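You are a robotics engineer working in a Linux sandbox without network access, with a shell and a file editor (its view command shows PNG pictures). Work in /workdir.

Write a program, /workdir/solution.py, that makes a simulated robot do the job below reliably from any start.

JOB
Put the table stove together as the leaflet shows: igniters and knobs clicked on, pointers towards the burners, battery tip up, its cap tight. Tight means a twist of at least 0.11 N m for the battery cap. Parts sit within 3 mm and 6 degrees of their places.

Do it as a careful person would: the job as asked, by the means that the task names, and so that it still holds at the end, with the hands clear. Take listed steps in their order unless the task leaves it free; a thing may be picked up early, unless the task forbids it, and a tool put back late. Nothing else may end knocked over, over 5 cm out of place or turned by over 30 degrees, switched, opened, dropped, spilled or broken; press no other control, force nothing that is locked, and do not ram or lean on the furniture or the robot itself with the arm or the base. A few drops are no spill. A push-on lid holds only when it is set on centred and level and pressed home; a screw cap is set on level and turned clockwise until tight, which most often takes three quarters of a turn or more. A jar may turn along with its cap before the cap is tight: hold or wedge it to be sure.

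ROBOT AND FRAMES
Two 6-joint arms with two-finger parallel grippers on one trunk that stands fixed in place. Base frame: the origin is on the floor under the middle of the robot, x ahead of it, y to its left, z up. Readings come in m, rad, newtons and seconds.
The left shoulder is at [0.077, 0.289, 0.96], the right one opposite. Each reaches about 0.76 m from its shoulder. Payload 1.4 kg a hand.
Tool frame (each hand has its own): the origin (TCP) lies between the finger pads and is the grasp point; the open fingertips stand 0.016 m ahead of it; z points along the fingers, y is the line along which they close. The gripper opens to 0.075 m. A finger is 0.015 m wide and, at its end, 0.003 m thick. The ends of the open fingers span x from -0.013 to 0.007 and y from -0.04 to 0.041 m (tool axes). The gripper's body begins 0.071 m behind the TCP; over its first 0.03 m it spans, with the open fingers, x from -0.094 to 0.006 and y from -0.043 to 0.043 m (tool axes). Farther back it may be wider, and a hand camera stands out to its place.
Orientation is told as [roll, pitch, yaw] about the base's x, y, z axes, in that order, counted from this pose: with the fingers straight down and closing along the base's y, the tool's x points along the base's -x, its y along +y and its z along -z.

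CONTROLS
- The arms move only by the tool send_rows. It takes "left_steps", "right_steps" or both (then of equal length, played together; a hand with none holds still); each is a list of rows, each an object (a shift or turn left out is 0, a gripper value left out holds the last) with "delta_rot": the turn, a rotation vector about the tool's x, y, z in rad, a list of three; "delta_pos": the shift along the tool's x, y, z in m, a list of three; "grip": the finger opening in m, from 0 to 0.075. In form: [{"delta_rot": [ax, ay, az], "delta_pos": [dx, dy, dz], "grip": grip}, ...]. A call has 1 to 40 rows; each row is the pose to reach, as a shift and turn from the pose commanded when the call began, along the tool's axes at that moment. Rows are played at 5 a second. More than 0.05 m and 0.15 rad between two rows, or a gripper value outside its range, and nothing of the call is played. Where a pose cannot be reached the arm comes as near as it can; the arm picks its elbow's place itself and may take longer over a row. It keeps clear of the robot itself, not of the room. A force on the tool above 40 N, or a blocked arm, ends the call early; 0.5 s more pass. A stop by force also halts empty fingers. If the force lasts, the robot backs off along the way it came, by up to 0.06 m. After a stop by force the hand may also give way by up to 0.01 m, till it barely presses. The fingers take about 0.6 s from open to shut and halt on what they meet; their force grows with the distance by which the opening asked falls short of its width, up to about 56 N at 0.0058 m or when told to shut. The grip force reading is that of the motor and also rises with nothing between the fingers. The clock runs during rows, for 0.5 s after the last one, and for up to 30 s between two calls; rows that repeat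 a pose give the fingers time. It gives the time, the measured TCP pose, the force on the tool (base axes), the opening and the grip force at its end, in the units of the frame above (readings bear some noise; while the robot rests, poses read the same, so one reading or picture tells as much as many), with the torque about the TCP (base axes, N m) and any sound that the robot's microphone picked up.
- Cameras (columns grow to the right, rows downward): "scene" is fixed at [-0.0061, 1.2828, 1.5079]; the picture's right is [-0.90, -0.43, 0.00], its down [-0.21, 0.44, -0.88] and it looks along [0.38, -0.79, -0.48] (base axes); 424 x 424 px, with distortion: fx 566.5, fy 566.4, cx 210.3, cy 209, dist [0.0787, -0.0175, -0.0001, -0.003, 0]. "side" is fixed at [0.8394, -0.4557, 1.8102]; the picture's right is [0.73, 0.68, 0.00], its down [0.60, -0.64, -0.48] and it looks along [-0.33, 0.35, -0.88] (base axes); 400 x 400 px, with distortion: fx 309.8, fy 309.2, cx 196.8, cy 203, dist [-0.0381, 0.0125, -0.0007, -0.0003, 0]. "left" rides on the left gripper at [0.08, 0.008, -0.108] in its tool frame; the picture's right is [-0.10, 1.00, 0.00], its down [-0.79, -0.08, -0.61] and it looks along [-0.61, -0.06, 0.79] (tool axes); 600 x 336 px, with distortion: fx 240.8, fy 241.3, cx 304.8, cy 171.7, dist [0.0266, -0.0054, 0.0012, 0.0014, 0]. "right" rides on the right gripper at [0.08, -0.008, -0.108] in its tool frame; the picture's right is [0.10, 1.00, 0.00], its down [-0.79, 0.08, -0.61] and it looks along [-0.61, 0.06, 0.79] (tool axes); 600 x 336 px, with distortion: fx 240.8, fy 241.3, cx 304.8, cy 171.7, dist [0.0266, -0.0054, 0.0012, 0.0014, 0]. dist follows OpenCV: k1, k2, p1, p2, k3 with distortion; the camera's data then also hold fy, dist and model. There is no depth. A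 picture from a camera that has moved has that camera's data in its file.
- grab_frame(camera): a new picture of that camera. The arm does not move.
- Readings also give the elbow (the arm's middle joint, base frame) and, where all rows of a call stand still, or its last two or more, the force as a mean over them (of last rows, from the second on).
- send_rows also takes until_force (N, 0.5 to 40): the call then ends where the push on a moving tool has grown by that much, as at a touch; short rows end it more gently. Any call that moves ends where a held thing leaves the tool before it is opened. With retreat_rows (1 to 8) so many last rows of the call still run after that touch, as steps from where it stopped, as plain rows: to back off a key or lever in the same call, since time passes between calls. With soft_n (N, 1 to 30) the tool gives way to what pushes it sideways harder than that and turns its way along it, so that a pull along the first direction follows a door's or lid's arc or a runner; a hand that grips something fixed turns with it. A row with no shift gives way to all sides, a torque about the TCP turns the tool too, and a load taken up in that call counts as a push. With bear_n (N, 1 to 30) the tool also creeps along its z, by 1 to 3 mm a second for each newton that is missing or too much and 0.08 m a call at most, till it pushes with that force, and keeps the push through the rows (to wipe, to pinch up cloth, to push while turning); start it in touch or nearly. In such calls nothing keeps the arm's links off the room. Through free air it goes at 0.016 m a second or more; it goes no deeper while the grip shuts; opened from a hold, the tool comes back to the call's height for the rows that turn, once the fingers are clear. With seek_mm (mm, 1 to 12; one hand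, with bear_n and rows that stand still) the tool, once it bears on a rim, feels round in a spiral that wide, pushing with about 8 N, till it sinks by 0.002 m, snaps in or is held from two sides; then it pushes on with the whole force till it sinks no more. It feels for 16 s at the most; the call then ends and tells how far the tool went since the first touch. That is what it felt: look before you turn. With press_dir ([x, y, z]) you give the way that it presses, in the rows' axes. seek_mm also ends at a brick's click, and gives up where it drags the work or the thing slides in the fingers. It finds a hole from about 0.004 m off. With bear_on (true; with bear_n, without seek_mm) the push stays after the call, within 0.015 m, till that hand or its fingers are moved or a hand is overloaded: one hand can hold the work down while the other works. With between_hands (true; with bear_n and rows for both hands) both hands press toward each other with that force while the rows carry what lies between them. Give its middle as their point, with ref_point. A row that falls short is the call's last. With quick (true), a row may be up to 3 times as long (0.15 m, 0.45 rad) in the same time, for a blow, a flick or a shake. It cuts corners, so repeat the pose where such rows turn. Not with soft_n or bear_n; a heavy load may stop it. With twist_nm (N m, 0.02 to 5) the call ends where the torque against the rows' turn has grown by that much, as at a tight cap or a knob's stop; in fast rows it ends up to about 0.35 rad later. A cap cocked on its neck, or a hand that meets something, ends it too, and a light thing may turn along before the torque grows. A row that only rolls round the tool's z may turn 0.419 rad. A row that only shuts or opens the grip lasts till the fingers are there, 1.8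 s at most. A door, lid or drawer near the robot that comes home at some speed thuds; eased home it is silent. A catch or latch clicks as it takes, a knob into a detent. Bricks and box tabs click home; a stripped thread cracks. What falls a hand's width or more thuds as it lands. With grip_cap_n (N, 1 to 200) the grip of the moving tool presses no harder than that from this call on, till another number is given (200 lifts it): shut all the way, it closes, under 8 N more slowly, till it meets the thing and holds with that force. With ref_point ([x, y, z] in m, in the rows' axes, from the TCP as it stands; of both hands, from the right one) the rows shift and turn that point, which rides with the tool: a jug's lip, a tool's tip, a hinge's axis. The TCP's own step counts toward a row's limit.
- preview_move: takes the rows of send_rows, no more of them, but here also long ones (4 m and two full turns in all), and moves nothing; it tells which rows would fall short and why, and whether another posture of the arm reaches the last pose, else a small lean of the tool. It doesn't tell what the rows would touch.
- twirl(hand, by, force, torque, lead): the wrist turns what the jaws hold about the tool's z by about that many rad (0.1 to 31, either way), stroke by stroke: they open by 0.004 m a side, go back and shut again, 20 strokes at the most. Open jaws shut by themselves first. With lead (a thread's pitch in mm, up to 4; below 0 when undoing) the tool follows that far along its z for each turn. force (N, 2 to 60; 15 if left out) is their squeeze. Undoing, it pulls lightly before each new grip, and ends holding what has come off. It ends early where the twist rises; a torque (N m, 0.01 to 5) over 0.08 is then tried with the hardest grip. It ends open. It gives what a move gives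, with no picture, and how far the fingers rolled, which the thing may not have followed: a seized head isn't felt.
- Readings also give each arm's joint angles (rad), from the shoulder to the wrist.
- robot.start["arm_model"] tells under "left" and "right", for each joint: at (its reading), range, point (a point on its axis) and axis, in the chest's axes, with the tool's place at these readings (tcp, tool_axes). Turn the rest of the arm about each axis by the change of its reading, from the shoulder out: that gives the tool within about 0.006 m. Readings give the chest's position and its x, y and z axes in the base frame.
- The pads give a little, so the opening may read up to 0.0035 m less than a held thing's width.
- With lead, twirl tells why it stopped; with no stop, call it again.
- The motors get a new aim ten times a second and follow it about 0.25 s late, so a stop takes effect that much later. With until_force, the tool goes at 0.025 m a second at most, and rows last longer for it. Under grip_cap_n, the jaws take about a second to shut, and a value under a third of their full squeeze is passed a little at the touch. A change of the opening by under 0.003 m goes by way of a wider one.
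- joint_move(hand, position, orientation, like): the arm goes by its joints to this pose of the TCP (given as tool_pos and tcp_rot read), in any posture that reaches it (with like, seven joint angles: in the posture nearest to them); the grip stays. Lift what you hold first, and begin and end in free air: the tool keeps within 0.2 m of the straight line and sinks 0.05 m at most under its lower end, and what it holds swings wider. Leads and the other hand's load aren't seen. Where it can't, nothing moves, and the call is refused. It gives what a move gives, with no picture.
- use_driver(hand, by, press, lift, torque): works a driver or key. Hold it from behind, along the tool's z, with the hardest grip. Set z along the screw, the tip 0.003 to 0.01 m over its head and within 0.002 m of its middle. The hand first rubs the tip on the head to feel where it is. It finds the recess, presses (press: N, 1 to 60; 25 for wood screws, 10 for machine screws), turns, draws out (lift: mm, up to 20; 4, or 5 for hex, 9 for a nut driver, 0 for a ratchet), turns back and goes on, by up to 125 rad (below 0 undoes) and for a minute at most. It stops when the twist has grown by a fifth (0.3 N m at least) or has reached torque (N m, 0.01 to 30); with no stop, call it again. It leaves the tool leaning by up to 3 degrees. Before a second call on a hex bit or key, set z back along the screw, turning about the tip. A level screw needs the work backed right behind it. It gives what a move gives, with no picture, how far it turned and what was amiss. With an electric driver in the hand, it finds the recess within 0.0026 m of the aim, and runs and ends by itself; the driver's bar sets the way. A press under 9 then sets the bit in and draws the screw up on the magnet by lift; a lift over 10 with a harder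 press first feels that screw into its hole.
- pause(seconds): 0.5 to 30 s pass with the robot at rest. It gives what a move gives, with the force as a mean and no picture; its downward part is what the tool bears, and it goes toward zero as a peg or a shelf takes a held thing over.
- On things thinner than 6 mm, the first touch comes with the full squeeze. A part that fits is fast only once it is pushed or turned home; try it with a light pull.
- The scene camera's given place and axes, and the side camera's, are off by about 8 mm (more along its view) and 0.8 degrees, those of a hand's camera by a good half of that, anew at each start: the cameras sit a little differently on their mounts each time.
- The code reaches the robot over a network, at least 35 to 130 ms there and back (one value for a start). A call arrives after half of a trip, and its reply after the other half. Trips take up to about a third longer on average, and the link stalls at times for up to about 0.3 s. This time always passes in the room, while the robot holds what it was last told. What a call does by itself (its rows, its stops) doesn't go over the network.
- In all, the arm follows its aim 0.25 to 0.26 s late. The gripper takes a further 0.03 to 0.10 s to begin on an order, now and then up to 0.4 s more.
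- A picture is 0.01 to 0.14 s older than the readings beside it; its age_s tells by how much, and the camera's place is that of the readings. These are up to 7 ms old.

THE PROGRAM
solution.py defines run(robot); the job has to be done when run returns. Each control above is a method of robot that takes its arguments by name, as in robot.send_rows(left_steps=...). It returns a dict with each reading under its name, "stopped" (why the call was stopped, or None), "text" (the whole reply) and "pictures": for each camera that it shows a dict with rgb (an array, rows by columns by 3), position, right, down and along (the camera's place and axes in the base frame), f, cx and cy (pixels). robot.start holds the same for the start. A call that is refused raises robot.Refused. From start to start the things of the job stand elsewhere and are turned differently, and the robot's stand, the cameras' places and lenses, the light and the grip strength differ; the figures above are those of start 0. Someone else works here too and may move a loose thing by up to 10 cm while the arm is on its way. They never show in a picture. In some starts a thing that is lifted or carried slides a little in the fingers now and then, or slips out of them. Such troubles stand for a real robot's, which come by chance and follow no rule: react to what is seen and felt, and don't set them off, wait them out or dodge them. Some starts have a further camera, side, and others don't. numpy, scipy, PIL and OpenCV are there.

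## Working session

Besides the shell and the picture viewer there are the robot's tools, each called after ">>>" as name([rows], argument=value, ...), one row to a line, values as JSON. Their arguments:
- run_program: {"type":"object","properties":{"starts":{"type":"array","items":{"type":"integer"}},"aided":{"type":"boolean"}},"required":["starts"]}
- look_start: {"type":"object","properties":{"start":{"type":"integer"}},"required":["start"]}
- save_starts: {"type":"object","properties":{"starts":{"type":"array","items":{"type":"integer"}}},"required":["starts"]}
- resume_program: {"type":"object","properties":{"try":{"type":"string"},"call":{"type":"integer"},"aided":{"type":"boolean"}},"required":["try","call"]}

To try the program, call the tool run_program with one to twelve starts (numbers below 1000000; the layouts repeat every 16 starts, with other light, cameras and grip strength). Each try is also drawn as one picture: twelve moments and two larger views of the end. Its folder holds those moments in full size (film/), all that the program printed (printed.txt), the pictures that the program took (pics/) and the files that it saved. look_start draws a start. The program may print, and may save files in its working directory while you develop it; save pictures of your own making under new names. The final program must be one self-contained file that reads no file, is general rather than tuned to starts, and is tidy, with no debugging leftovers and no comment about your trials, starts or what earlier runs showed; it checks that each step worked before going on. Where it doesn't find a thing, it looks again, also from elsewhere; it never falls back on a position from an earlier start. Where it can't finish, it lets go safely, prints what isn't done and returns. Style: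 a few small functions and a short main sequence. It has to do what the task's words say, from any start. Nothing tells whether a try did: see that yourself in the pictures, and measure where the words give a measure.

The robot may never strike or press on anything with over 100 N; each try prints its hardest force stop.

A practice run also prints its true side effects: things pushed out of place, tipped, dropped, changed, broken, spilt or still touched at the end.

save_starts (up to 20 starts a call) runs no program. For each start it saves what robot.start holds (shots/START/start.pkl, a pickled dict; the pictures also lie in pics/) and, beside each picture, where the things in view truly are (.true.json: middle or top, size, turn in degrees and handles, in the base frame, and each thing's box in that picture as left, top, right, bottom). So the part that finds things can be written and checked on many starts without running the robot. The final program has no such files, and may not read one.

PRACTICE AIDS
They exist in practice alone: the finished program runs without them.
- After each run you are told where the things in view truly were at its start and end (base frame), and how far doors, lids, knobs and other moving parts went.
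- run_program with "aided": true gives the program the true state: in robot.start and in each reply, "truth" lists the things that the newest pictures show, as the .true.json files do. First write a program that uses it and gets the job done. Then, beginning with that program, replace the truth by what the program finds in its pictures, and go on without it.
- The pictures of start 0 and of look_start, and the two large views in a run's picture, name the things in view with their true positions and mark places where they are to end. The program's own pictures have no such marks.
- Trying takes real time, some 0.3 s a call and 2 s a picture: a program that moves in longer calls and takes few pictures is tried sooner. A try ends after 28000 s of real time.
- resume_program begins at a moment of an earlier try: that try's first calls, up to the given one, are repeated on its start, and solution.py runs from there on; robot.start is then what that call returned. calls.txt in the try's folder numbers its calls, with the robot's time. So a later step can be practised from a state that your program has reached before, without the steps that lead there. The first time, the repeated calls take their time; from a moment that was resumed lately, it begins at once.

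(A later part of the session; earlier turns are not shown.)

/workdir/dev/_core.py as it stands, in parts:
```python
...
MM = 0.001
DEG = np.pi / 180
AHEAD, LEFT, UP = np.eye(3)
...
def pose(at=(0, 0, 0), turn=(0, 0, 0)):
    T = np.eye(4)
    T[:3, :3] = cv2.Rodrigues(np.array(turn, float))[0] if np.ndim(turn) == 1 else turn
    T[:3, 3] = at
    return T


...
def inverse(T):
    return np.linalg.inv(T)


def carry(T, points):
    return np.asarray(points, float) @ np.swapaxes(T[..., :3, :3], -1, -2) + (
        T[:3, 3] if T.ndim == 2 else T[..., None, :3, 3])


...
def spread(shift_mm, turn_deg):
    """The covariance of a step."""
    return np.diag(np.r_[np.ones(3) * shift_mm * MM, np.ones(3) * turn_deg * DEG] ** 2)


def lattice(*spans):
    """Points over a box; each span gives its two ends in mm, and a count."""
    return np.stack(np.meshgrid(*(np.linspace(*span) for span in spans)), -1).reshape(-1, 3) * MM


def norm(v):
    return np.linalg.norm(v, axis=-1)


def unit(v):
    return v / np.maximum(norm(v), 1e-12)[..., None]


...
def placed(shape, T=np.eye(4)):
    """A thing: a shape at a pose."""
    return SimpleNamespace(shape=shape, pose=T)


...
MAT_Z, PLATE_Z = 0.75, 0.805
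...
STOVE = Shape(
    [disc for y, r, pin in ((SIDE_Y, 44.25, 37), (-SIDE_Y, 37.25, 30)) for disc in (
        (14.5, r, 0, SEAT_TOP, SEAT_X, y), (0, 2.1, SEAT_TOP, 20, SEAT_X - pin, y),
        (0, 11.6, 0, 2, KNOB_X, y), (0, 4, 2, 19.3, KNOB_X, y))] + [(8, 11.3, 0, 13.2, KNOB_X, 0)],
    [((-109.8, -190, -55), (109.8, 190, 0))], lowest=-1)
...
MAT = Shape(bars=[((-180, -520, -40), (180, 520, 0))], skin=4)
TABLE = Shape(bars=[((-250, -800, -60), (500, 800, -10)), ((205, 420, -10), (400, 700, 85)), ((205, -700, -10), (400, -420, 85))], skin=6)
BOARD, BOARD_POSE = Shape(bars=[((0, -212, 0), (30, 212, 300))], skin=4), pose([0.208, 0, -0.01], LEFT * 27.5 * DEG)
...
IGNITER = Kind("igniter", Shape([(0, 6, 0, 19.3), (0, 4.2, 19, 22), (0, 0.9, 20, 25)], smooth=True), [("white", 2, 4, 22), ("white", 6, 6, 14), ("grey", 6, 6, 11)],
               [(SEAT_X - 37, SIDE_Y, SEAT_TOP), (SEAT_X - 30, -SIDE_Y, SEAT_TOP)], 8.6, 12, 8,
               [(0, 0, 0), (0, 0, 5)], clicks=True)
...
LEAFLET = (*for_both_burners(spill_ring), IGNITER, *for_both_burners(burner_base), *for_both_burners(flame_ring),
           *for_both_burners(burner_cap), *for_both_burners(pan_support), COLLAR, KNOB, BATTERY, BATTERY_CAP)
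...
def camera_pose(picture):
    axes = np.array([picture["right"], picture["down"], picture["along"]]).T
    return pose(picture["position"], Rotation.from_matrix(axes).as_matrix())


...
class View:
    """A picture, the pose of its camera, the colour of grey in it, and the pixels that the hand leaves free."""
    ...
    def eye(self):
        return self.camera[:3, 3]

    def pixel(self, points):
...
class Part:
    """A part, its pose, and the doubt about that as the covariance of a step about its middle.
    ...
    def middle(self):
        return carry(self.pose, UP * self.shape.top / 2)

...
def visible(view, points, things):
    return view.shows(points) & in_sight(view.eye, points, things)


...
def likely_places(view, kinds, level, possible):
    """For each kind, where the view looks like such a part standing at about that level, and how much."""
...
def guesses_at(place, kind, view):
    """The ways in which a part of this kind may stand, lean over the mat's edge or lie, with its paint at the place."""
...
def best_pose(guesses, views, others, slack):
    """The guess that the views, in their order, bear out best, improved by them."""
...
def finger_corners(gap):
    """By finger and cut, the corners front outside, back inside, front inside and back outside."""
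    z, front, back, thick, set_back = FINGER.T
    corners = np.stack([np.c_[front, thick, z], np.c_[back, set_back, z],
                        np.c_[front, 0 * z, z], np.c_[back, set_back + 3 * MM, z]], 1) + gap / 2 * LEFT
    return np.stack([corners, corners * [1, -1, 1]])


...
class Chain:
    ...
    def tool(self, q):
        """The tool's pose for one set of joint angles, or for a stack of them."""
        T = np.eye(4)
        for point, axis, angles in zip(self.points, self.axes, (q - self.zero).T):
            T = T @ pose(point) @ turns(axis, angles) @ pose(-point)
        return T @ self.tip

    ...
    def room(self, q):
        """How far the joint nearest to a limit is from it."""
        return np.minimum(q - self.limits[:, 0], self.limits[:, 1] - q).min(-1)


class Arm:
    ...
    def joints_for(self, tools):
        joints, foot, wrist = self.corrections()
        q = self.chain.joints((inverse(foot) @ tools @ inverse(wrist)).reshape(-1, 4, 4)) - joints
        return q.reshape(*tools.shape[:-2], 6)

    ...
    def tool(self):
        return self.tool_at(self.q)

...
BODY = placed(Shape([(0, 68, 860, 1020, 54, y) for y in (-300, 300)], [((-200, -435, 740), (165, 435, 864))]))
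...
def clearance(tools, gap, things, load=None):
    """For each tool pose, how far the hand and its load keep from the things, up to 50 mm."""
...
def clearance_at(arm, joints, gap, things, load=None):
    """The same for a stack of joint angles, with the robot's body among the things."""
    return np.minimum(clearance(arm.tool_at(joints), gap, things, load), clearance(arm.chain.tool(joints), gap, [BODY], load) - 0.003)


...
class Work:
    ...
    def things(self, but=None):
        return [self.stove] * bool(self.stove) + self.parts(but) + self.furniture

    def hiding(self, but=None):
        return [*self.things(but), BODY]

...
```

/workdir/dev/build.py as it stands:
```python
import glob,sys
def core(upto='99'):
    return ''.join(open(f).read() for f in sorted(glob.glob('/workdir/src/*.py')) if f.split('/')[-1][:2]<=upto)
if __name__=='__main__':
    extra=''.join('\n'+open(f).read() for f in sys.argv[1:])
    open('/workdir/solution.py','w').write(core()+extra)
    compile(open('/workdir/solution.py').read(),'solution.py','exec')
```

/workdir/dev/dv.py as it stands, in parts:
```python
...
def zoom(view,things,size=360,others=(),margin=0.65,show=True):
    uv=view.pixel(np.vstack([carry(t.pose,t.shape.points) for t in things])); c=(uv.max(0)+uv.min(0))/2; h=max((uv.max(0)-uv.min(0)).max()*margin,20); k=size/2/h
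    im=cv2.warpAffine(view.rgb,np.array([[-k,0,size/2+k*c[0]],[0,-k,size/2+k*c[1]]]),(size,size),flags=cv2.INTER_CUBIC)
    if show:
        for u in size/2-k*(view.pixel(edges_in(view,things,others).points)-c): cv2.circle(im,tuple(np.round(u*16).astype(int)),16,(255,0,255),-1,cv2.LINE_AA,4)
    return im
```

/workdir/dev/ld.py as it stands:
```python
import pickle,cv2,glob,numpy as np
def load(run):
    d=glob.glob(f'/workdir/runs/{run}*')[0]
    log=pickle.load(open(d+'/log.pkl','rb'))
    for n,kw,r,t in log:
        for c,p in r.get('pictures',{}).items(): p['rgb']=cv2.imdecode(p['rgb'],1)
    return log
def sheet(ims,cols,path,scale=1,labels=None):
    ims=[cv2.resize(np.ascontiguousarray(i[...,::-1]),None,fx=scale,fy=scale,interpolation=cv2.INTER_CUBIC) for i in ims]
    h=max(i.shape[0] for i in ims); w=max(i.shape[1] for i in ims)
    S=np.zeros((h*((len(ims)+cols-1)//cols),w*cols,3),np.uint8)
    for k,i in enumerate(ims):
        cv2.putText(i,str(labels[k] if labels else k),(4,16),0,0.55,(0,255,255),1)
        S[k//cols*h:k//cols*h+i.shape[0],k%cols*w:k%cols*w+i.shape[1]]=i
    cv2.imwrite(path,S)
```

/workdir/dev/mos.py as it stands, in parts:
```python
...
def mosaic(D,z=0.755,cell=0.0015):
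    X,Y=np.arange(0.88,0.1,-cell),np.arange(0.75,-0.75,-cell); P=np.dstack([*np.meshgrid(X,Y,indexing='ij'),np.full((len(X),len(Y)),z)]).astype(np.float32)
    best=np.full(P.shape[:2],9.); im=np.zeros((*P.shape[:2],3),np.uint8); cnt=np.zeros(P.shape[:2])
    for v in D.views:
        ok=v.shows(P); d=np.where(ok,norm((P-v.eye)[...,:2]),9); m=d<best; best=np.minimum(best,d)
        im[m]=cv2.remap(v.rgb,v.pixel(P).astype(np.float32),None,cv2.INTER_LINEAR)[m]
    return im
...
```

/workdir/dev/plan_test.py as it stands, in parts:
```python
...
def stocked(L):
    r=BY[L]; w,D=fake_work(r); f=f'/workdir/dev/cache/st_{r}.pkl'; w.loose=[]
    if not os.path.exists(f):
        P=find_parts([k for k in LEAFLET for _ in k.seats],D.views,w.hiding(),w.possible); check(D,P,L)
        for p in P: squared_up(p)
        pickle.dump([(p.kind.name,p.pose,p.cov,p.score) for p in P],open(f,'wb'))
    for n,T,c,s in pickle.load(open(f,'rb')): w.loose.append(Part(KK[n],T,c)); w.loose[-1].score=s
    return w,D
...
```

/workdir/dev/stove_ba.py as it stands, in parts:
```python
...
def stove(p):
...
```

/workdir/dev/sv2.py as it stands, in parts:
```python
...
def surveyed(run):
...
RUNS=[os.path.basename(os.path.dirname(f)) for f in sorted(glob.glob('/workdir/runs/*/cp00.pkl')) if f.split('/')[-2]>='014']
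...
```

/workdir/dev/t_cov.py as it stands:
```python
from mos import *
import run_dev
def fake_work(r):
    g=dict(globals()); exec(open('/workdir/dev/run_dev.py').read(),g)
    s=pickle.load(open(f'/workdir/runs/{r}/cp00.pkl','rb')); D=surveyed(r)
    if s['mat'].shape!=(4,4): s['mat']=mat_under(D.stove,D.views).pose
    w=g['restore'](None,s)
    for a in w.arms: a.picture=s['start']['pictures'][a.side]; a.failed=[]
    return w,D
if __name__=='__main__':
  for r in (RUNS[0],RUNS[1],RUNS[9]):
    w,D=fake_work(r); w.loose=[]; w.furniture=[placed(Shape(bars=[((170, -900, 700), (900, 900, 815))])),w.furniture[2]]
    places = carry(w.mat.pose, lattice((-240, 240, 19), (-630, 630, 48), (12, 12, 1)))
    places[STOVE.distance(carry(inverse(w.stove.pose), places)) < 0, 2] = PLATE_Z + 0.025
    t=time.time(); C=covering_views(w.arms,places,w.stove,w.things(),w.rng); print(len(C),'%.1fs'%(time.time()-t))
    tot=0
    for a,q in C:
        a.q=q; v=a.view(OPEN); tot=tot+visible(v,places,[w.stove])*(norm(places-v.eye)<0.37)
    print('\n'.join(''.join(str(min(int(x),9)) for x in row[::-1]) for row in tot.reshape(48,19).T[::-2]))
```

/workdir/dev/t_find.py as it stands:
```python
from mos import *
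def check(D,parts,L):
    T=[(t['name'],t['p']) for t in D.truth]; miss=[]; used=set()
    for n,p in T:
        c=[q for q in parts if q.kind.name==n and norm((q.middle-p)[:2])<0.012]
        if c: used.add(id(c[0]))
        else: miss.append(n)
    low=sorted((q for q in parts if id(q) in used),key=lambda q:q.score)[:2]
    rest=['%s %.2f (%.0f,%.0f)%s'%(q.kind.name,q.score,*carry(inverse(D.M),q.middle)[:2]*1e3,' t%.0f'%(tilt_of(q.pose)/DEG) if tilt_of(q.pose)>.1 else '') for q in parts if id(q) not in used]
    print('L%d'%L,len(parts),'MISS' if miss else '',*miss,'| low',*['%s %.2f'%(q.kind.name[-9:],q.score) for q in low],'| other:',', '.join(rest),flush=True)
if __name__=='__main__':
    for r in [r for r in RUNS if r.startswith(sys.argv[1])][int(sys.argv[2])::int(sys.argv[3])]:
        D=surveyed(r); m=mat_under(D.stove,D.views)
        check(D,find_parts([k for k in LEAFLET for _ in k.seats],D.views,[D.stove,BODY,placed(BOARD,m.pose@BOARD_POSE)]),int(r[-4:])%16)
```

```bash
cd /workdir; python - <<'E'
import json,glob,cv2,numpy as np
for L in (5,9,11):
    S={}
    for f in glob.glob(f'shots/{L}/**/*.true.json',recursive=True):
        d=json.load(open(f)); d=d if isinstance(d,list) else d.get('things',d)
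        for t in d:
            if any(n in t['name'] for n in ('igniter','stove','battery')): S[str({k:v for k,v in t.items() if 'box' not in k})]=1
    print(L,*S,sep='\n  ')
ims=[]
for L in (5,9):
    for c in ('scene','side'):
        f=glob.glob(f'shots/{L}/**/*{c}.png',recursive=True)
        if f: ims.append(cv2.resize(cv2.imread(f[0]),(800,800),interpolation=cv2.INTER_CUBIC))
print(len(ims))
while len(ims)<4: ims.append(ims[0]*0)
cv2.imwrite('v/a.png',np.vstack([np.hstack(ims[:2]),np.hstack(ims[2:4])]))
E
```

```text
5
  {'name': 'table stove body', 'centre': [0.574, -0.02, 0.788], 'size': [0.38, 0.238, 0.076], 'yaw': -90.0, 'tilt': 0, 'foot_top_z': [0.75, 0.826]}
  {'name': 'battery', 'centre': [0.365, -0.085, 0.765], 'size': [0.014, 0.014, 0.05], 'yaw': -58.0, 'tilt': 0, 'foot_top_z': [0.74, 0.79]}
  {'name': 'igniter', 'centre': [0.358, 0.294, 0.746], 'size': [0.012, 0.012, 0.025], 'yaw': -89.0, 'tilt': 90, 'foot_top_z': [0.738, 0.754]}
9
  {'name': 'table stove body', 'centre': [0.574, 0.03, 0.788], 'size': [0.38, 0.238, 0.076], 'yaw': -90.0, 'tilt': 0, 'foot_top_z': [0.75, 0.826]}
  {'name': 'battery', 'centre': [0.347, -0.139, 0.765], 'size': [0.014, 0.014, 0.05], 'yaw': 19.0, 'tilt': 0, 'foot_top_z': [0.74, 0.79]}
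  {'name': 'igniter', 'centre': [0.746, 0.074, 0.748], 'size': [0.012, 0.012, 0.025], 'yaw': 71.0, 'tilt': 82, 'foot_top_z': [0.739, 0.758]}
11
  {'name': 'table stove body', 'centre': [0.624, -0.074, 0.788], 'size': [0.38, 0.238, 0.076], 'yaw': 86.0, 'tilt': 0, 'foot_top_z': [0.75, 0.826]}
  {'name': 'battery', 'centre': [0.407, -0.276, 0.765], 'size': [0.014, 0.014, 0.05], 'yaw': 30.0, 'tilt': 0, 'foot_top_z': [0.74, 0.79]}
  {'name': 'igniter', 'centre': [0.47, 0.325, 0.762], 'size': [0.012, 0.012, 0.025], 'yaw': -162.0, 'tilt': 0, 'foot_top_z': [0.75, 0.775]}
4
```

View /workdir/v/a.png

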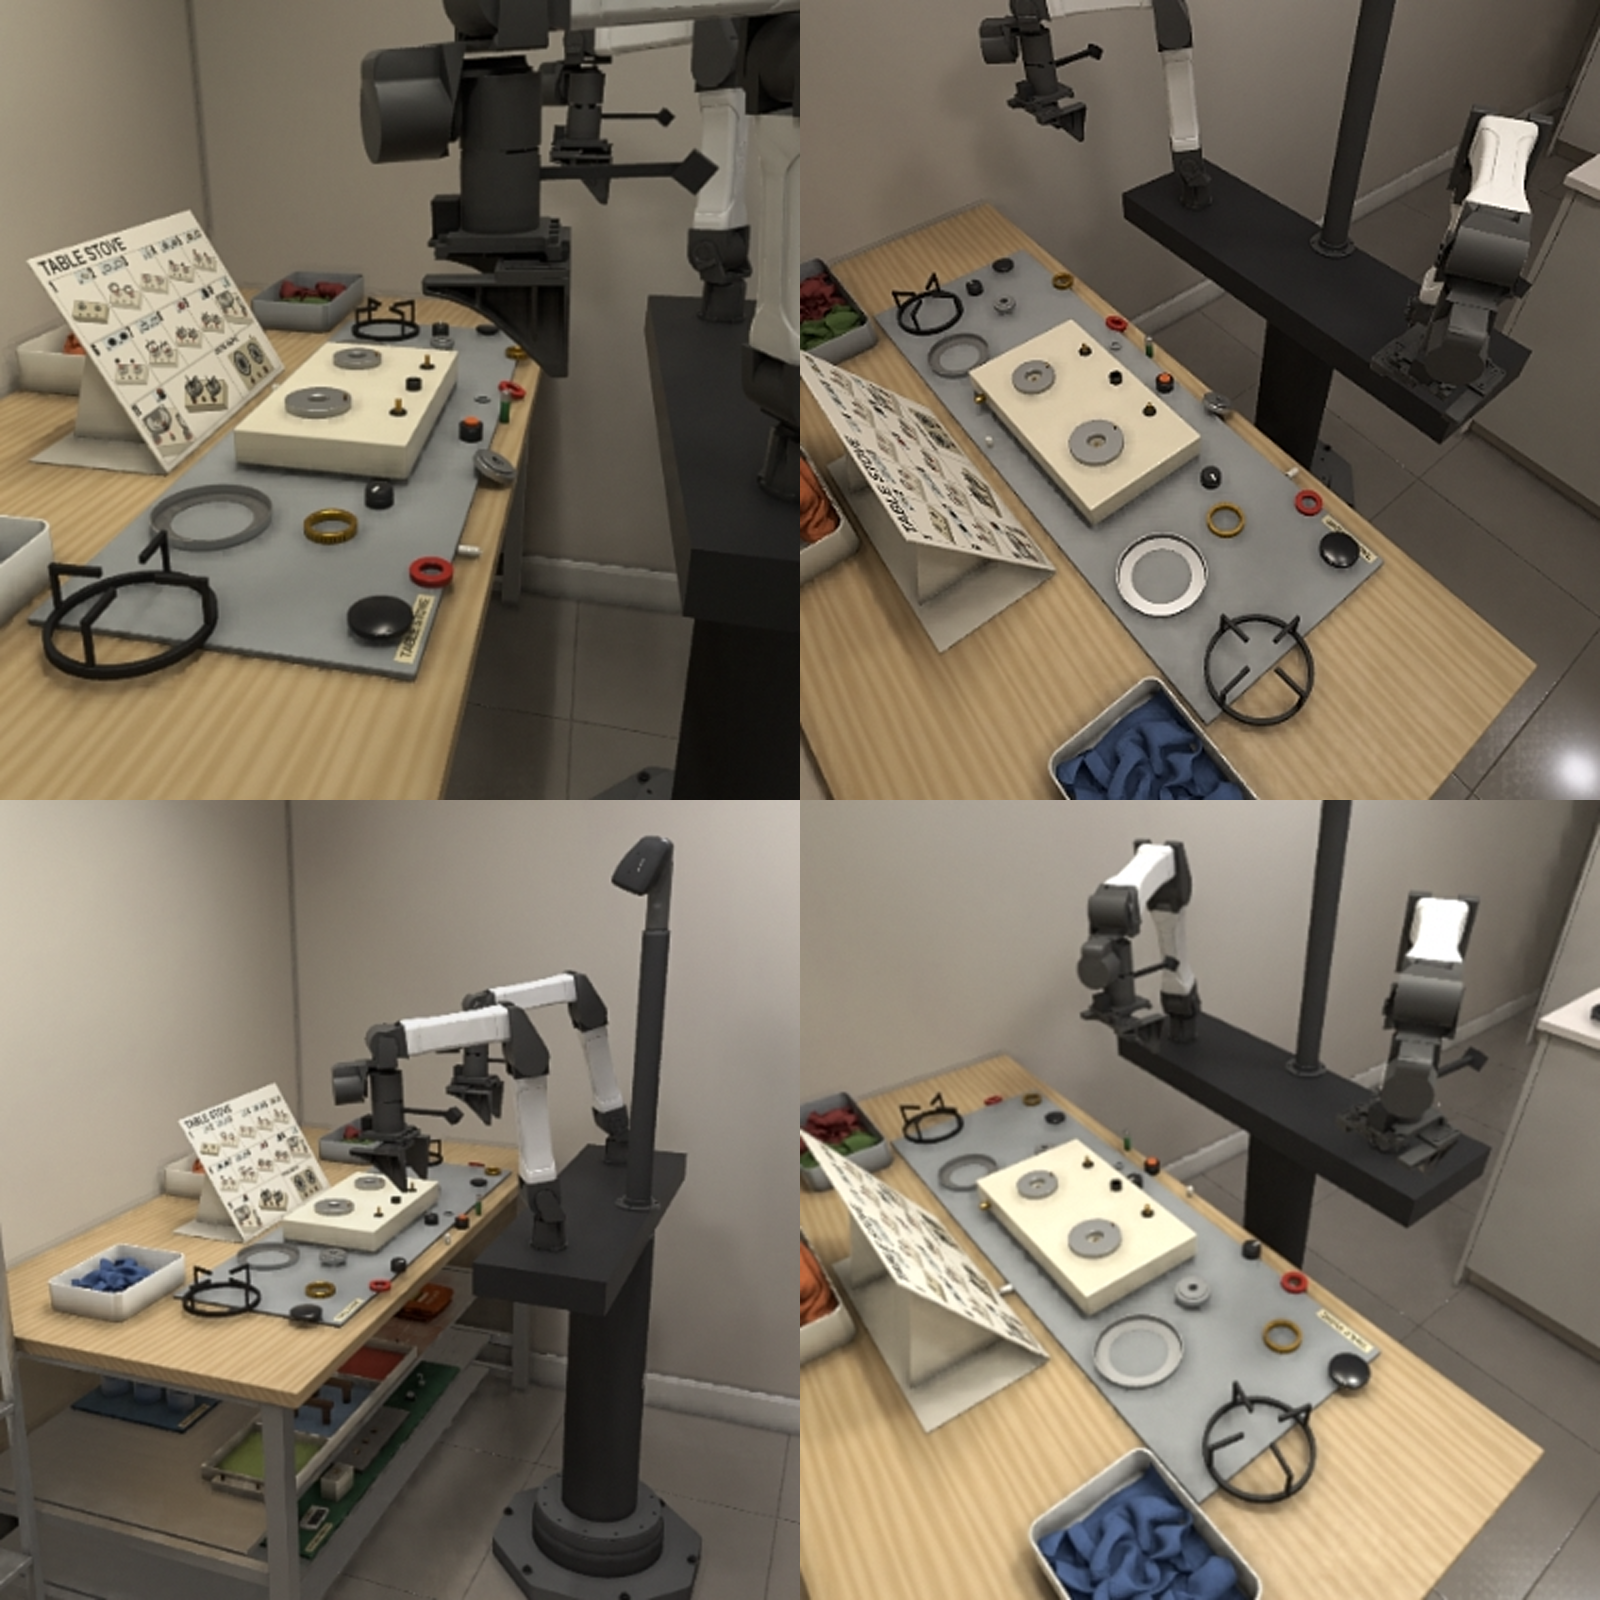

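```bash
cd /workdir; cat dev/mos.py | head -50; ls dev/cache | head -40; cat dev/dv.py
```

```text
from sv2 import *
def mosaic(D,z=0.755,cell=0.0015):
    X,Y=np.arange(0.88,0.1,-cell),np.arange(0.75,-0.75,-cell); P=np.dstack([*np.meshgrid(X,Y,indexing='ij'),np.full((len(X),len(Y)),z)]).astype(np.float32)
    best=np.full(P.shape[:2],9.); im=np.zeros((*P.shape[:2],3),np.uint8); cnt=np.zeros(P.shape[:2])
    for v in D.views:
        ok=v.shows(P); d=np.where(ok,norm((P-v.eye)[...,:2]),9); m=d<best; best=np.minimum(best,d)
        im[m]=cv2.remap(v.rgb,v.pixel(P).astype(np.float32),None,cv2.INTER_LINEAR)[m]
    return im
if __name__=='__main__':
    ims=[cv2.resize(mosaic(surveyed(r)),None,fx=0.8,fy=0.8,interpolation=cv2.INTER_AREA) for r in RUNS if int(r[-4:])%16 in map(int,sys.argv[1:])]
    sheet(ims,2,'v/a.png',1,sys.argv[1:])
014_start1008.pkl
014_start1009.pkl
014_start1010.pkl
014_start1011.pkl
014_start1012.pkl
014_start1013.pkl
014_start1014.pkl
014_start1015.pkl
014_start1016.pkl
014_start1018.pkl
014_start1021.pkl
016_start1025.pkl
016_start1027.pkl
016_start1029.pkl
016_start1032.pkl
016_start1033.pkl
016_start1035.pkl
016_start1036.pkl
016_start1038.pkl
016_start1039.pkl
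017_start1040.pkl
017_start1042.pkl
017_start1053.pkl
017_start1055.pkl
018_start1063.pkl
close_igniter_014.pkl
close_knob_014.pkl
ig4_0.pkl
ig4_1.pkl
ig_014_start1008.pkl
ig_014_start1009.pkl
ig_014_start1010.pkl
ig_014_start1011.pkl
ig_014_start1012.pkl
ig_014_start1013.pkl
ig_014_start1014.pkl
ig_014_start1015.pkl
ig_014_start1016.pkl
ig_014_start1018.pkl
ig_014_start1021.pkl
import sys; sys.path.insert(0,'/workdir/dev')
import os; os.environ['OPENBLAS_NUM_THREADS']='1'
import build,pickle,time,glob,json
from ld import *
open('/workdir/dev/_core.py','w').write(build.core())
from _core import *
np.set_printoptions(linewidth=200,suppress=True,precision=2)
def Th(shape,T): return SimpleNamespace(shape=shape,pose=T)
def overlay(view,things,k=3,others=(),color=(255,0,255),im=None):
    if im is None: im=cv2.resize(view.rgb,None,fx=k,fy=k,interpolation=cv2.INTER_CUBIC)
    if things:
        e=edges_in(view,things,others)
        for u in (view.pixel(e.points)+0.5)*k-0.5: cv2.circle(im,tuple(np.round(u*16).astype(int)),int(16*max(0.6,k/5)),color,-1,cv2.LINE_AA,4)
    return im
def zoom(view,things,size=360,others=(),margin=0.65,show=True):
    uv=view.pixel(np.vstack([carry(t.pose,t.shape.points) for t in things])); c=(uv.max(0)+uv.min(0))/2; h=max((uv.max(0)-uv.min(0)).max()*margin,20); k=size/2/h
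    im=cv2.warpAffine(view.rgb,np.array([[-k,0,size/2+k*c[0]],[0,-k,size/2+k*c[1]]]),(size,size),flags=cv2.INTER_CUBIC)
    if show:
        for u in size/2-k*(view.pixel(edges_in(view,things,others).points)-c): cv2.circle(im,tuple(np.round(u*16).astype(int)),16,(255,0,255),-1,cv2.LINE_AA,4)
    return im
```

```bash
cd /workdir
python - <<'E'
import sys; sys.path.insert(0,'/workdir/dev')
from mos import *
rs=[[r for r in RUNS if int(r[-4:])%16==L][-1] for L in (11,5,9,10)]
print(rs)
ims=[cv2.resize(mosaic(surveyed(r)),None,fx=0.85,fy=0.85,interpolation=cv2.INTER_AREA) for r in rs]
sheet(ims,2,'v/a.png',1,rs)
E
```

```text
['016_start1035', '016_start1029', '016_start1033', '019_start1082']
```

View /workdir/v/a.png

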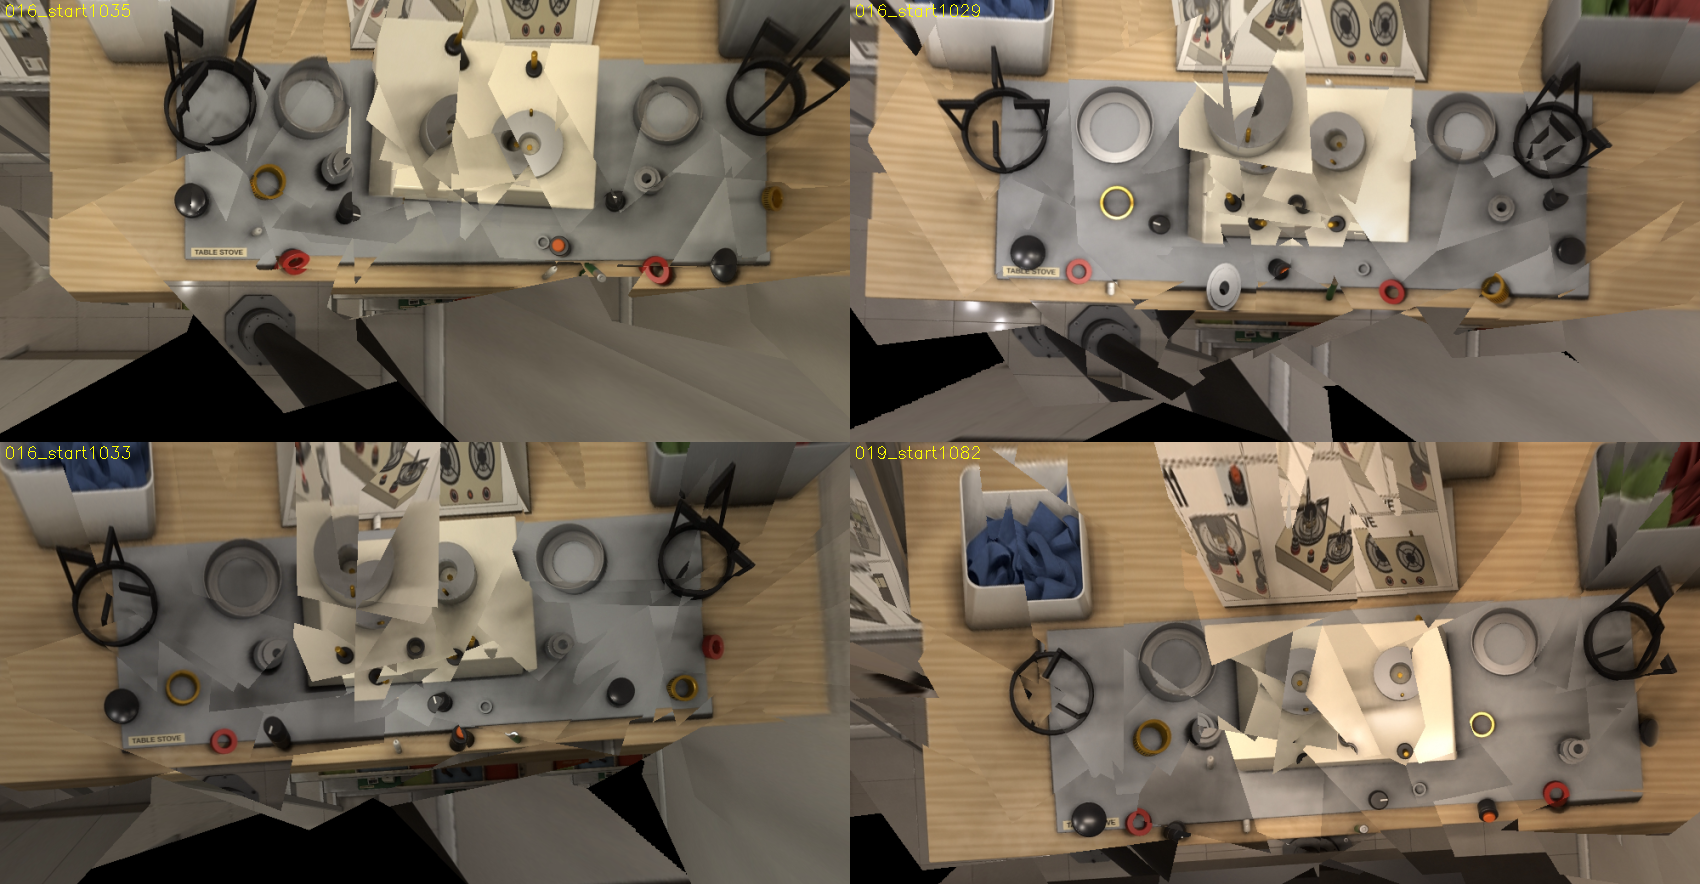

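```bash
cd /workdir; cat > dev/t_rough.py <<'E'
from plan_test import *
import _core
def tight(gap):
    corners = np.vstack([finger_corners(one) for one in np.ravel(gap)])
    corners = np.concatenate([corners, (corners[:, 1:] + corners[:, :-1]) / 2], 1)
    fingers = np.concatenate([corners, (corners[:, :, :2] + corners[:, :, 1::-1]) / 2], 2).reshape(-1, 3)
    body = lattice((-94, 6, 6), (-43, 43, 5), (-101, -71, 2))
    camera = np.array([(x,y,z) for x,z in ((87,-102.5),(98,-116.7),(84,-127.7),(73,-113.5),(50,-112),(20,-112)) for y in ((-18,0,18) if x>60 else (0,))])*MM
    a=np.arange(8)*np.pi/4; wrist=np.array([(-44+32*np.cos(t),32*np.sin(t),z) for t in a for z in (-130,-165,-200)])*MM
    P=np.vstack([fingers, body, camera, wrist]); return P,np.zeros(len(P))
_core.hand_points=tight
def best_rough(w,p,th,minang=40,n=40000,gap=0.026,rng=np.random.default_rng(0)):
    out=[]
    for a in w.arms:
        def make(X):
            T=np.tile(np.eye(4),(len(X),1,1)); T[:,:3,:3]=Rotation.from_rotvec(X[:,:3]).as_matrix()
            s=X[:,3].clip(.15,.85); pt=carry(p.pose,np.outer(s,UP*p.shape.top*.88))
            loc=np.c_[X[:,4].clip(-.004,.004),X[:,5].clip(-.005,.005),X[:,6].clip(0.004,.013)]
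            T[:,:3,3]=pt-np.einsum('nij,nj->ni',T[:,:3,:3],loc); return T
        def score(X):
            T=make(X); q=a.joints_for(T); room=a.chain.room(q); ok=(room>0.01)&(abs(T[:,:3,1]@p.pose[:3,2])<np.cos(minang*DEG)); s=np.full(len(X),-1.)
            if ok.any(): s[ok]=np.minimum(clearance_at(a,q[ok],(gap,.012),th),clearance(T[ok],gap,[p]))
            return s
        X=np.c_[Rotation.random(n,random_state=1).as_rotvec(),rng.uniform(.15,.85,n),rng.uniform(-.004,.004,(n,2)),rng.uniform(.004,.013,n)]
        s=score(X)
        if s.max()<=-1: continue
        for it in range(25):
            k=np.argsort(-s)[:40]; X,s=X[k],s[k]; Y=np.repeat(X,15,0)+rng.normal(size=(600,7))*[.06,.06,.06,.1,.001,.001,.001]*0.92**it; X,s=np.vstack([X,Y]),np.r_[s,score(Y)]
        T=make(X)[np.argmax(s)]; q=a.joints_for(T)
        G=[clearance(T[None],(gap,.012),[t])[0] for t in th]; N=[t.kind.name if hasattr(t,'kind') else {STOVE:'stove',TABLE:'table',BOARD:'board',MAT:'mat'}[t.shape] for t in th]
        print('  ',a.side,'%.1f'%(s.max()*1e3),'lean %.0f'%(np.arccos(-T[2,2])/DEG),'ytilt %.0f'%(np.arcsin(T[2,1])/DEG),'ang %.0f'%(np.arccos(abs(T[:3,1]@p.pose[:3,2]))/DEG),'q',q.round(2),*['%s %.1f'%(N[m],G[m]*1e3) for m in np.argsort(G)[:3]],'body %.1f'%(clearance(a.chain.tool(q)[None],gap,[BODY])[0]*1e3))
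def setup(L,name,far):
    w,D=stocked(L); k=[k for k in LEAFLET if k.name==name][0]
    for kk in LEAFLET[:LEAFLET.index(k)]:
        for s,p in zip(kk.seats,[p for p in w.loose if p.kind is kk]): p.pose=w.stove.pose@s
    P=sorted([p for p in w.loose if p.kind is k],key=lambda p:p.middle[0]*far); p=P[-1]
    print('L',L,name,len(P),p.middle*1e3,p.pose[:3,2],'stove',carry(inverse(w.stove.pose),p.middle)*1e3,'mat',carry(inverse(w.mat.pose),p.middle)*1e3,'rad',[round(norm((p.middle-a.chain.foot)[:2]),3) for a in w.arms])
    return w,p
if __name__=='__main__':
    for L,name,far in ((10,'igniter',-1),(5,'igniter',1),(9,'igniter',1),(4,'battery',1)):
        w,p=setup(L,name,far); best_rough(w,p,w.things(p))
        if L in(5,9):
            for d in (.04,.08):
                th=w.things(p); th[0]=placed(STOVE,pose([-d,0,0])@w.stove.pose); th=[t for t in th if not hasattr(t,'kind')]; print(' shift',d); best_rough(w,p,th)
E
cd dev; time python t_rough.py
```

```text
L 10 igniter 2 [204.62  49.46 752.47] [ 1.    0.09 -0.02] stove [-202.06  185.95  -52.53] mat [-190.54  185.43    2.47] rad [np.float64(0.289), np.float64(0.378)]
   left 7.1 lean 9 ytilt -1 ang 90 q [0.83 0.57 2.12 0.57 1.44 0.9 ] table 7.6 mat 10.5 stove 13.6 body 10.5
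   right 7.1 lean 11 ytilt -1 ang 90 q [1.08 0.9  1.48 0.84 1.43 0.99] table 7.7 mat 10.2 stove 10.7 body 10.2
L 5 igniter 2 [369.32 284.72 745.99] [-1.   -0.03 -0.04] stove [-208.56  317.43  -59.01] mat [-194.94  313.18   -4.01] rad [np.float64(0.31), np.float64(0.662)]
   left 3.8 lean 0 ytilt -0 ang 87 q [ 0.02  0.56  2.09  0.45  1.57 -0.01] table 3.8 mat 3.8 knob collar 25.2 body 50.0
   right 3.7 lean 90 ytilt -0 ang 47 q [ 1.25  1.4   1.38 -1.22  2.03  0.06] mat 3.6 table 3.7 knob collar 44.7 body 6.9
 shift 0.04
   left 3.8 lean 0 ytilt 0 ang 87 q [ 0.01  0.56  2.09  0.45  1.57 -0.01] table 3.8 mat 3.9 stove 50.0 body 50.0
   right 3.7 lean 90 ytilt -0 ang 47 q [ 1.25  1.41  1.38 -1.22  2.03  0.06] mat 3.7 table 3.7 stove 50.0 body 7.0
 shift 0.08
   left 3.8 lean 0 ytilt -0 ang 87 q [ 0.02  0.56  2.09  0.45  1.57 -0.01] table 3.8 mat 3.9 stove 50.0 body 50.0
   right 3.7 lean 90 ytilt 0 ang 47 q [ 1.24  1.41  1.38 -1.23  2.02  0.06] table 3.7 mat 3.8 stove 50.0 body 7.7
L 9 igniter 2 [358.23 283.22 751.4 ] [-0.83 -0.56  0.02] stove [-189.57  270.9   -53.6 ] mat [-175.58  268.89    1.4 ] rad [np.float64(0.299), np.float64(0.655)]
   left 2.5 lean 34 ytilt -29 ang 41 q [ 0.05  0.27  2.76 -0.42  1.9   1.7 ] mat 2.5 table 2.5 knob 2.6 body 50.0
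   right 1.1 lean 43 ytilt -39 ang 40 q [ 1.2   1.48  0.46  0.49  1.77 -0.91] table 1.1 knob 1.1 mat 1.2 body 50.0
 shift 0.04
   left 3.2 lean 27 ytilt -27 ang 45 q [-0.21  0.33  2.67 -0.34  1.42  1.35] mat 3.2 table 3.2 stove 50.0 body 50.0
   right 2.7 lean 59 ytilt -27 ang 42 q [ 1.11  1.21  1.16 -0.23  1.49 -0.58] mat 2.7 table 2.7 stove 30.9 body 50.0
 shift 0.08
   left 3.2 lean 27 ytilt -27 ang 44 q [-0.21  0.33  2.68 -0.34  1.42  1.36] mat 3.2 table 3.2 stove 50.0 body 50.0
   right 2.6 lean 45 ytilt -27 ang 44 q [ 1.17  1.46  0.48  0.45  1.74 -0.5 ] mat 2.6 table 2.6 stove 17.4 body 50.0
L 4 battery 1 [ 696.88 -257.39  775.86] [0.67 0.02 0.74] stove [ 184.78 -172.53  -29.14] mat [ 196.96 -172.34   25.86] rad [np.float64(0.847), np.float64(0.638)]
   right 6.1 lean 54 ytilt 20 ang 90 q [-0.07  1.25  0.94  0.18  0.93 -0.14] mat 10.7 board 11.8 table 12.3 body 50.0
real	2m0.436s
user	1m59.405s
sys	0m0.351s
```

```bash
cd /workdir/dev; cat > t_r2.py <<'E'
from t_rough import *
def far(L):
    w,D=stocked(L); w.loose=[p for p in w.loose if p.kind is not IGNITER]; th=w.hiding()
    g=np.array({5:[.728,-.094,.762],9:[.746,.074,.748]}[L]); g=carry(D.M,g) if L==9 else g
    V=sorted([v for v in D.views if norm(v.eye-g)<.6 and visible(v,g[None],th)[0]],key=lambda v:norm(v.eye-g))
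    pl=[likely_places(v,[IGNITER],MAT_Z-.003,w.possible) for v in V]
    print(L,g,[('%.2f'%norm(v.eye-g),'%.2f'%max([s for s,q in pl[i][IGNITER] if norm((q-g)[:2])<.03],default=0)) for i,v in enumerate(V)])
    p=best_pose(list(guesses_at(g+UP*(.01 if L==5 else .005),IGNITER,V[0])),V,th,spread(2,.5)); print(p.score,p.scores,p.middle*1e3,p.pose[:3,2],'stove',carry(inverse(w.stove.pose),p.middle)*1e3,'mat',carry(inverse(w.mat.pose),p.middle)*1e3,'rad',[round(norm((p.middle-a.chain.foot)[:2]),3) for a in w.arms])
    return w,p,V
if __name__=='__main__':
    ims=[]
    for L in (5,9):
        w,p,V=far(L)
        for v in (V*4)[:4]: ims.append(zoom(v,[p],400,margin=2.5))
    sheet(ims,4,'v/a.png',1)
E
python t_r2.py
```

```text
5 [ 0.73 -0.09  0.76] [('0.34', '0.00'), ('0.38', '0.00'), ('0.39', '0.00'), ('0.40', '0.00'), ('0.40', '0.00')]
0.10373149059549705 [np.float64(0.0643638327450183), np.float64(0.10043576697057258), np.float64(0.19908701901651008), np.float64(0.18633158892447313), np.float64(0.13219103464908158)] [724.59 -99.9  765.38] [0.36 0.62 0.7 ] stove [156.87 -57.55 -39.62] mat [170.94 -61.37  15.38] rad [np.float64(0.776), np.float64(0.694)]
9 [0.74 0.08 0.75] [('0.34', '0.81'), ('0.37', '0.50'), ('0.42', '0.00')]
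0.13373344636016782 [np.float64(0.7170973560144079), np.float64(0.2527341942528842), np.float64(0.006258441409213866)] [755.37  76.63 740.68] [ 1.   -0.04 -0.  ] stove [192.99  38.43 -64.32] mat [206.99  36.44  -9.32] rad [np.float64(0.73), np.float64(0.791)]
```

View /workdir/v/a.png

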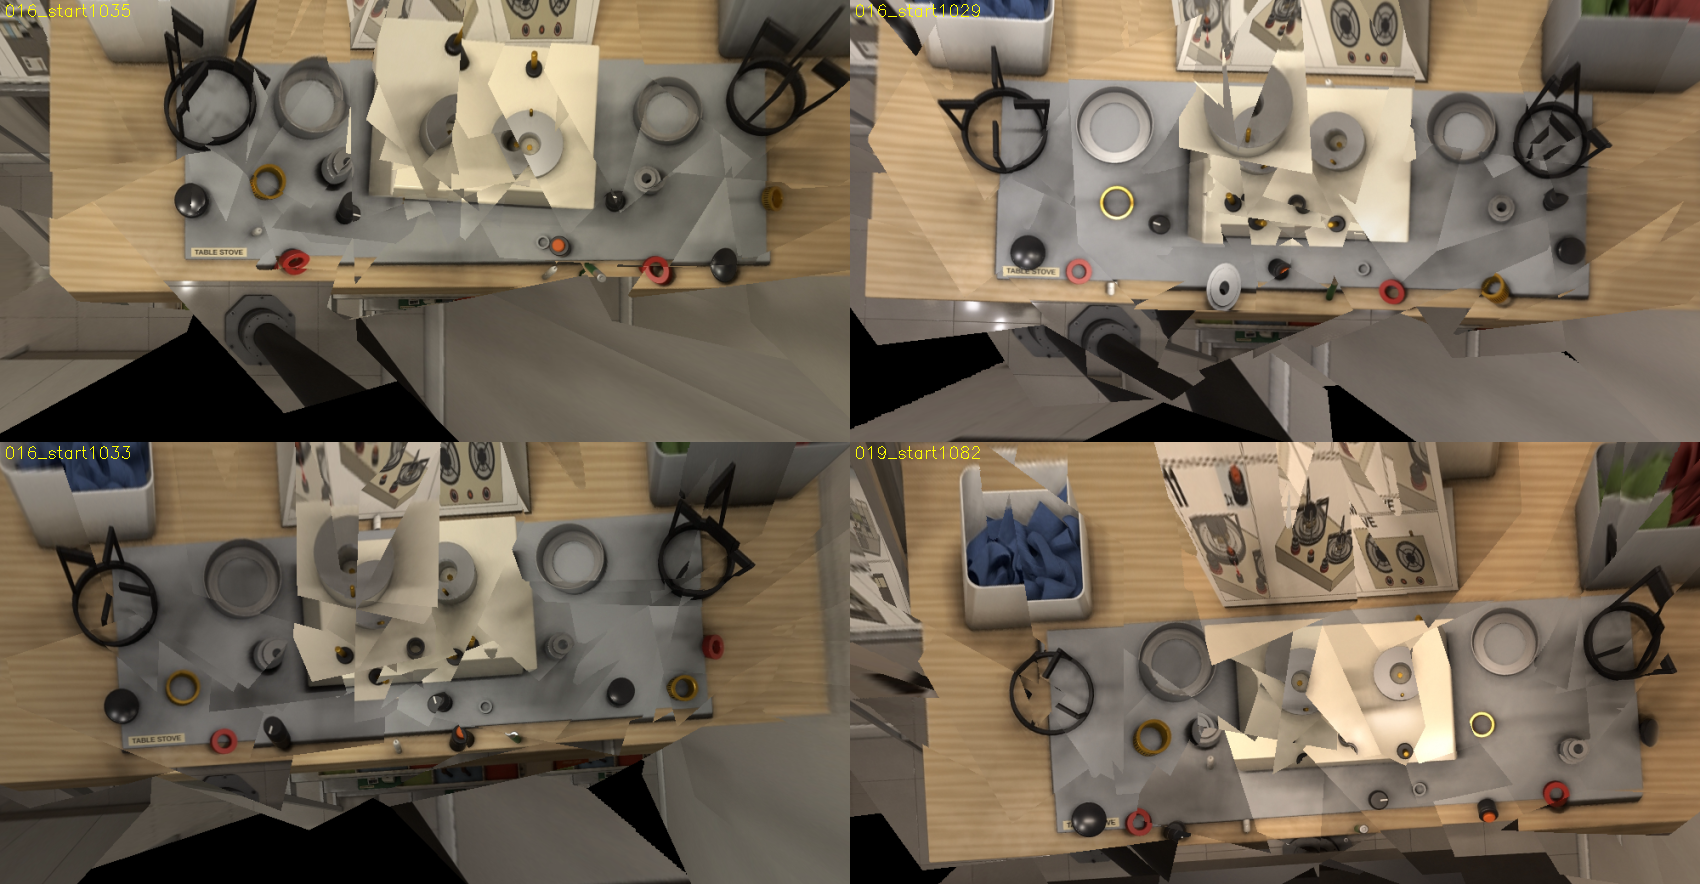

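```bash
cd /workdir/dev; sed -i "s#'v/a.png'#'/workdir/v/a.png'#" t_r2.py; python t_r2.py >/dev/null
```

```text
(no output)
```

View /workdir/v/a.png

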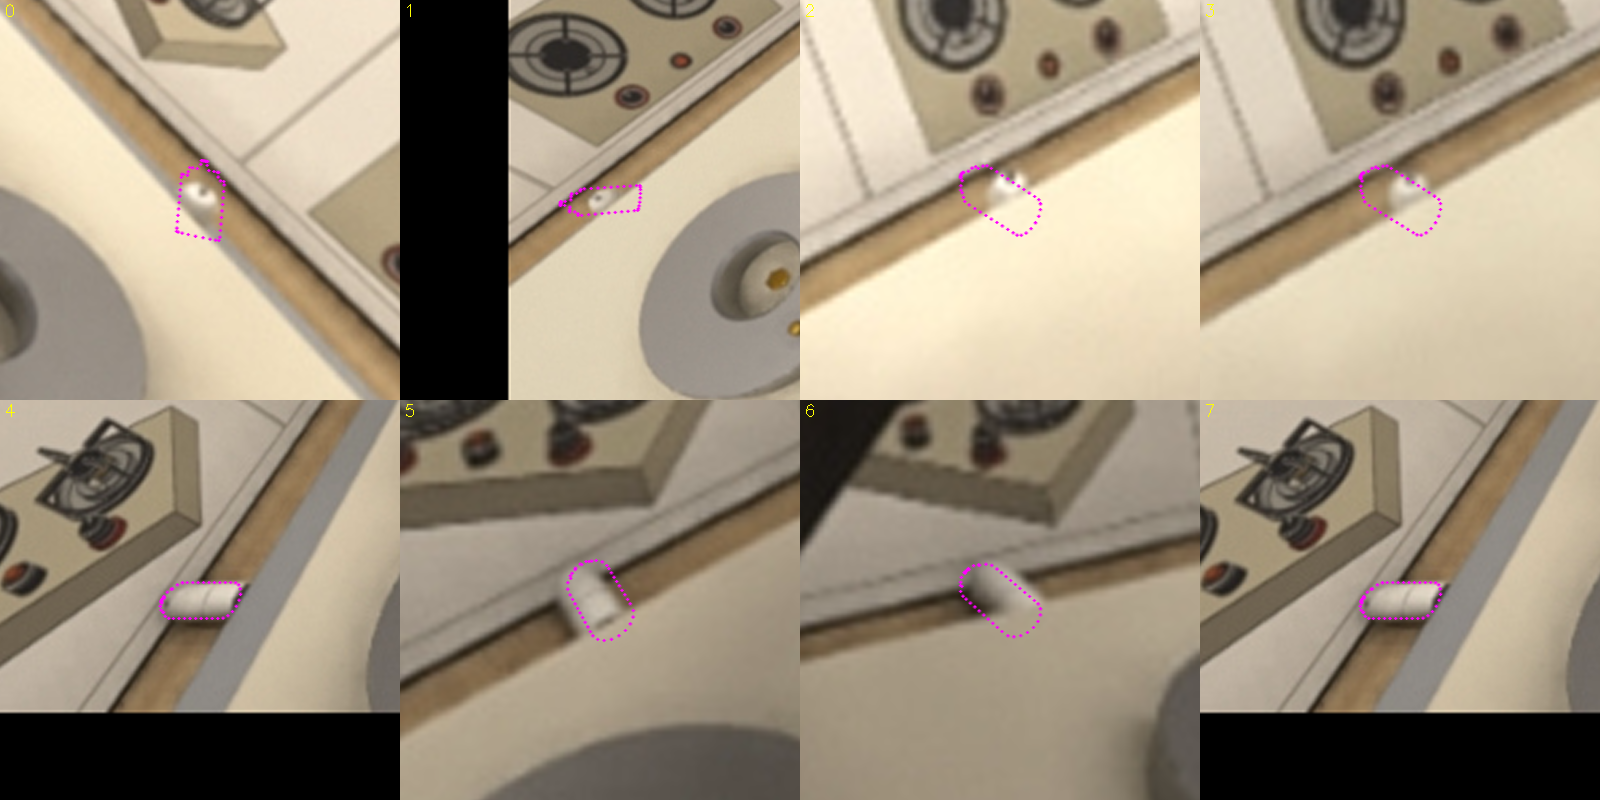

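```bash
cd /workdir/dev; cat > t_r3.py <<'E'
from t_rough import *
def far(L):
    w,D=stocked(L); w.loose=[p for p in w.loose if p.kind is not IGNITER]
    T={5:pose([.722,-.098,.75]),9:pose([.748,.078,.748],LEFT*82*DEG)@pose(-UP*.0125)}[L]
    for kk in LEAFLET[:2]:
        for s,p in zip(kk.seats,[p for p in w.loose if p.kind is kk]): p.pose=w.stove.pose@s
    return w,Part(IGNITER,T,spread(1,1))
if __name__=='__main__':
  for L in map(int,sys.argv[1:]):
    w,p=far(L); print(L); best_rough(w,p,w.things(p))
    for d in (.03,.06,.2):
        th=w.things(p); th[0]=placed(STOVE,pose([-d,0,0])@w.stove.pose); th=[t for t in th if not hasattr(t,'kind')]; print(' shift',d); best_rough(w,p,th)
E
python t_r3.py 5 & python t_r3.py 9 > /tmp/o9; wait; cat /tmp/o9
```

```text
5
   left -18.1 lean 88 ytilt 0 ang 90 q [ 0.61  1.69  0.56 -0.69  1.91 -0.01] stove -18.1 table -15.6 mat -14.4 body 50.0
   right -3.7 lean 45 ytilt -41 ang 49 q [ 0.29  1.46  0.46  0.55  1.17 -1.62] stove -3.7 small spill ring 1.1 mat 7.9 body 50.0
 shift 0.03
   left -16.7 lean 68 ytilt -35 ang 55 q [ 0.49  1.61  0.49 -0.19  1.53  0.64] stove -16.7 table -16.7 mat -16.3 body 50.0
   right 5.3 lean 36 ytilt 36 ang 54 q [0.34 1.45 0.46 0.62 1.83 1.96] stove 5.5 mat 6.8 table 16.8 body 50.0
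 shift 0.06
   left 3.4 lean 65 ytilt 43 ang 47 q [ 0.49  1.58  0.46 -0.02  1.16 -1.08] stove 3.4 mat 3.8 table 13.8 body 50.0
   right 6.9 lean 56 ytilt -11 ang 79 q [ 0.24  1.48  0.49  0.34  1.03 -0.64] mat 7.6 stove 7.6 table 17.6 body 50.0
 shift 0.2
   left 4.5 lean 63 ytilt -39 ang 51 q [ 0.53  1.57  0.45 -0.02  1.78  0.87] mat 4.5 table 14.5 board 41.1 body 50.0
   right 7.5 lean 48 ytilt -0 ang 90 q [0.37 1.46 0.47 0.37 1.71 0.15] mat 8.1 table 18.1 board 41.4 body 50.0
9
   left -7.8 lean 48 ytilt -48 ang 40 q [0.28 1.55 0.45 0.28 1.68 1.71] stove -7.8 table -1.2 board -0.2 body 50.0
 shift 0.03
   left -1.0 lean 50 ytilt -50 ang 42 q [0.32 1.5  0.61 0.16 1.82 1.85] table -1.0 stove -1.0 board -0.7 body 50.0
 shift 0.06
   left -1.0 lean 50 ytilt -50 ang 42 q [0.31 1.5  0.61 0.15 1.79 1.82] table -1.0 board -0.8 mat 0.1 body 50.0
 shift 0.2
   left -1.0 lean 50 ytilt -50 ang 42 q [0.32 1.5  0.6  0.16 1.83 1.86] table -1.0 board -0.8 mat 0.1 body 50.0
```

```bash
cd /workdir; cat > dev/t_cam.py <<'E'
from dv import *
ims=[]
for L in range(16):
    s=pickle.load(open(f'/workdir/shots/{L}/start.pkl','rb'))
    for c in ('side','scene'):
        if c not in s['pictures']: continue
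        p=s['pictures'][c]; v=View(p,camera_pose(p))
        for side in ('left','right'):
            h=s['pictures'][side]; at=np.array(h['position']); T=camera_pose(h); u=v.pixel(at); d=norm(at-v.eye); k=400/(0.2*p['f']/d)
            along=abs(unit(at-v.eye)@T[:3,0])
            if 25<u[0]<375 and 25<u[1]<375: ims.append((along,d,cv2.warpAffine(p['rgb'],np.array([[k,0,200-k*u[0]],[0,k,200-k*u[1]]]),(400,400),flags=cv2.INTER_CUBIC),L,c))
ims.sort(key=lambda e:e[0]); I=ims[:8]+ims[-4:]
sheet([e[2] for e in I],4,'/workdir/v/a.png',1,['%d %s %.2f'%(e[3],e[4],e[0]) for e in I])
E
python dev/t_cam.py
```

```text
(no output)
```

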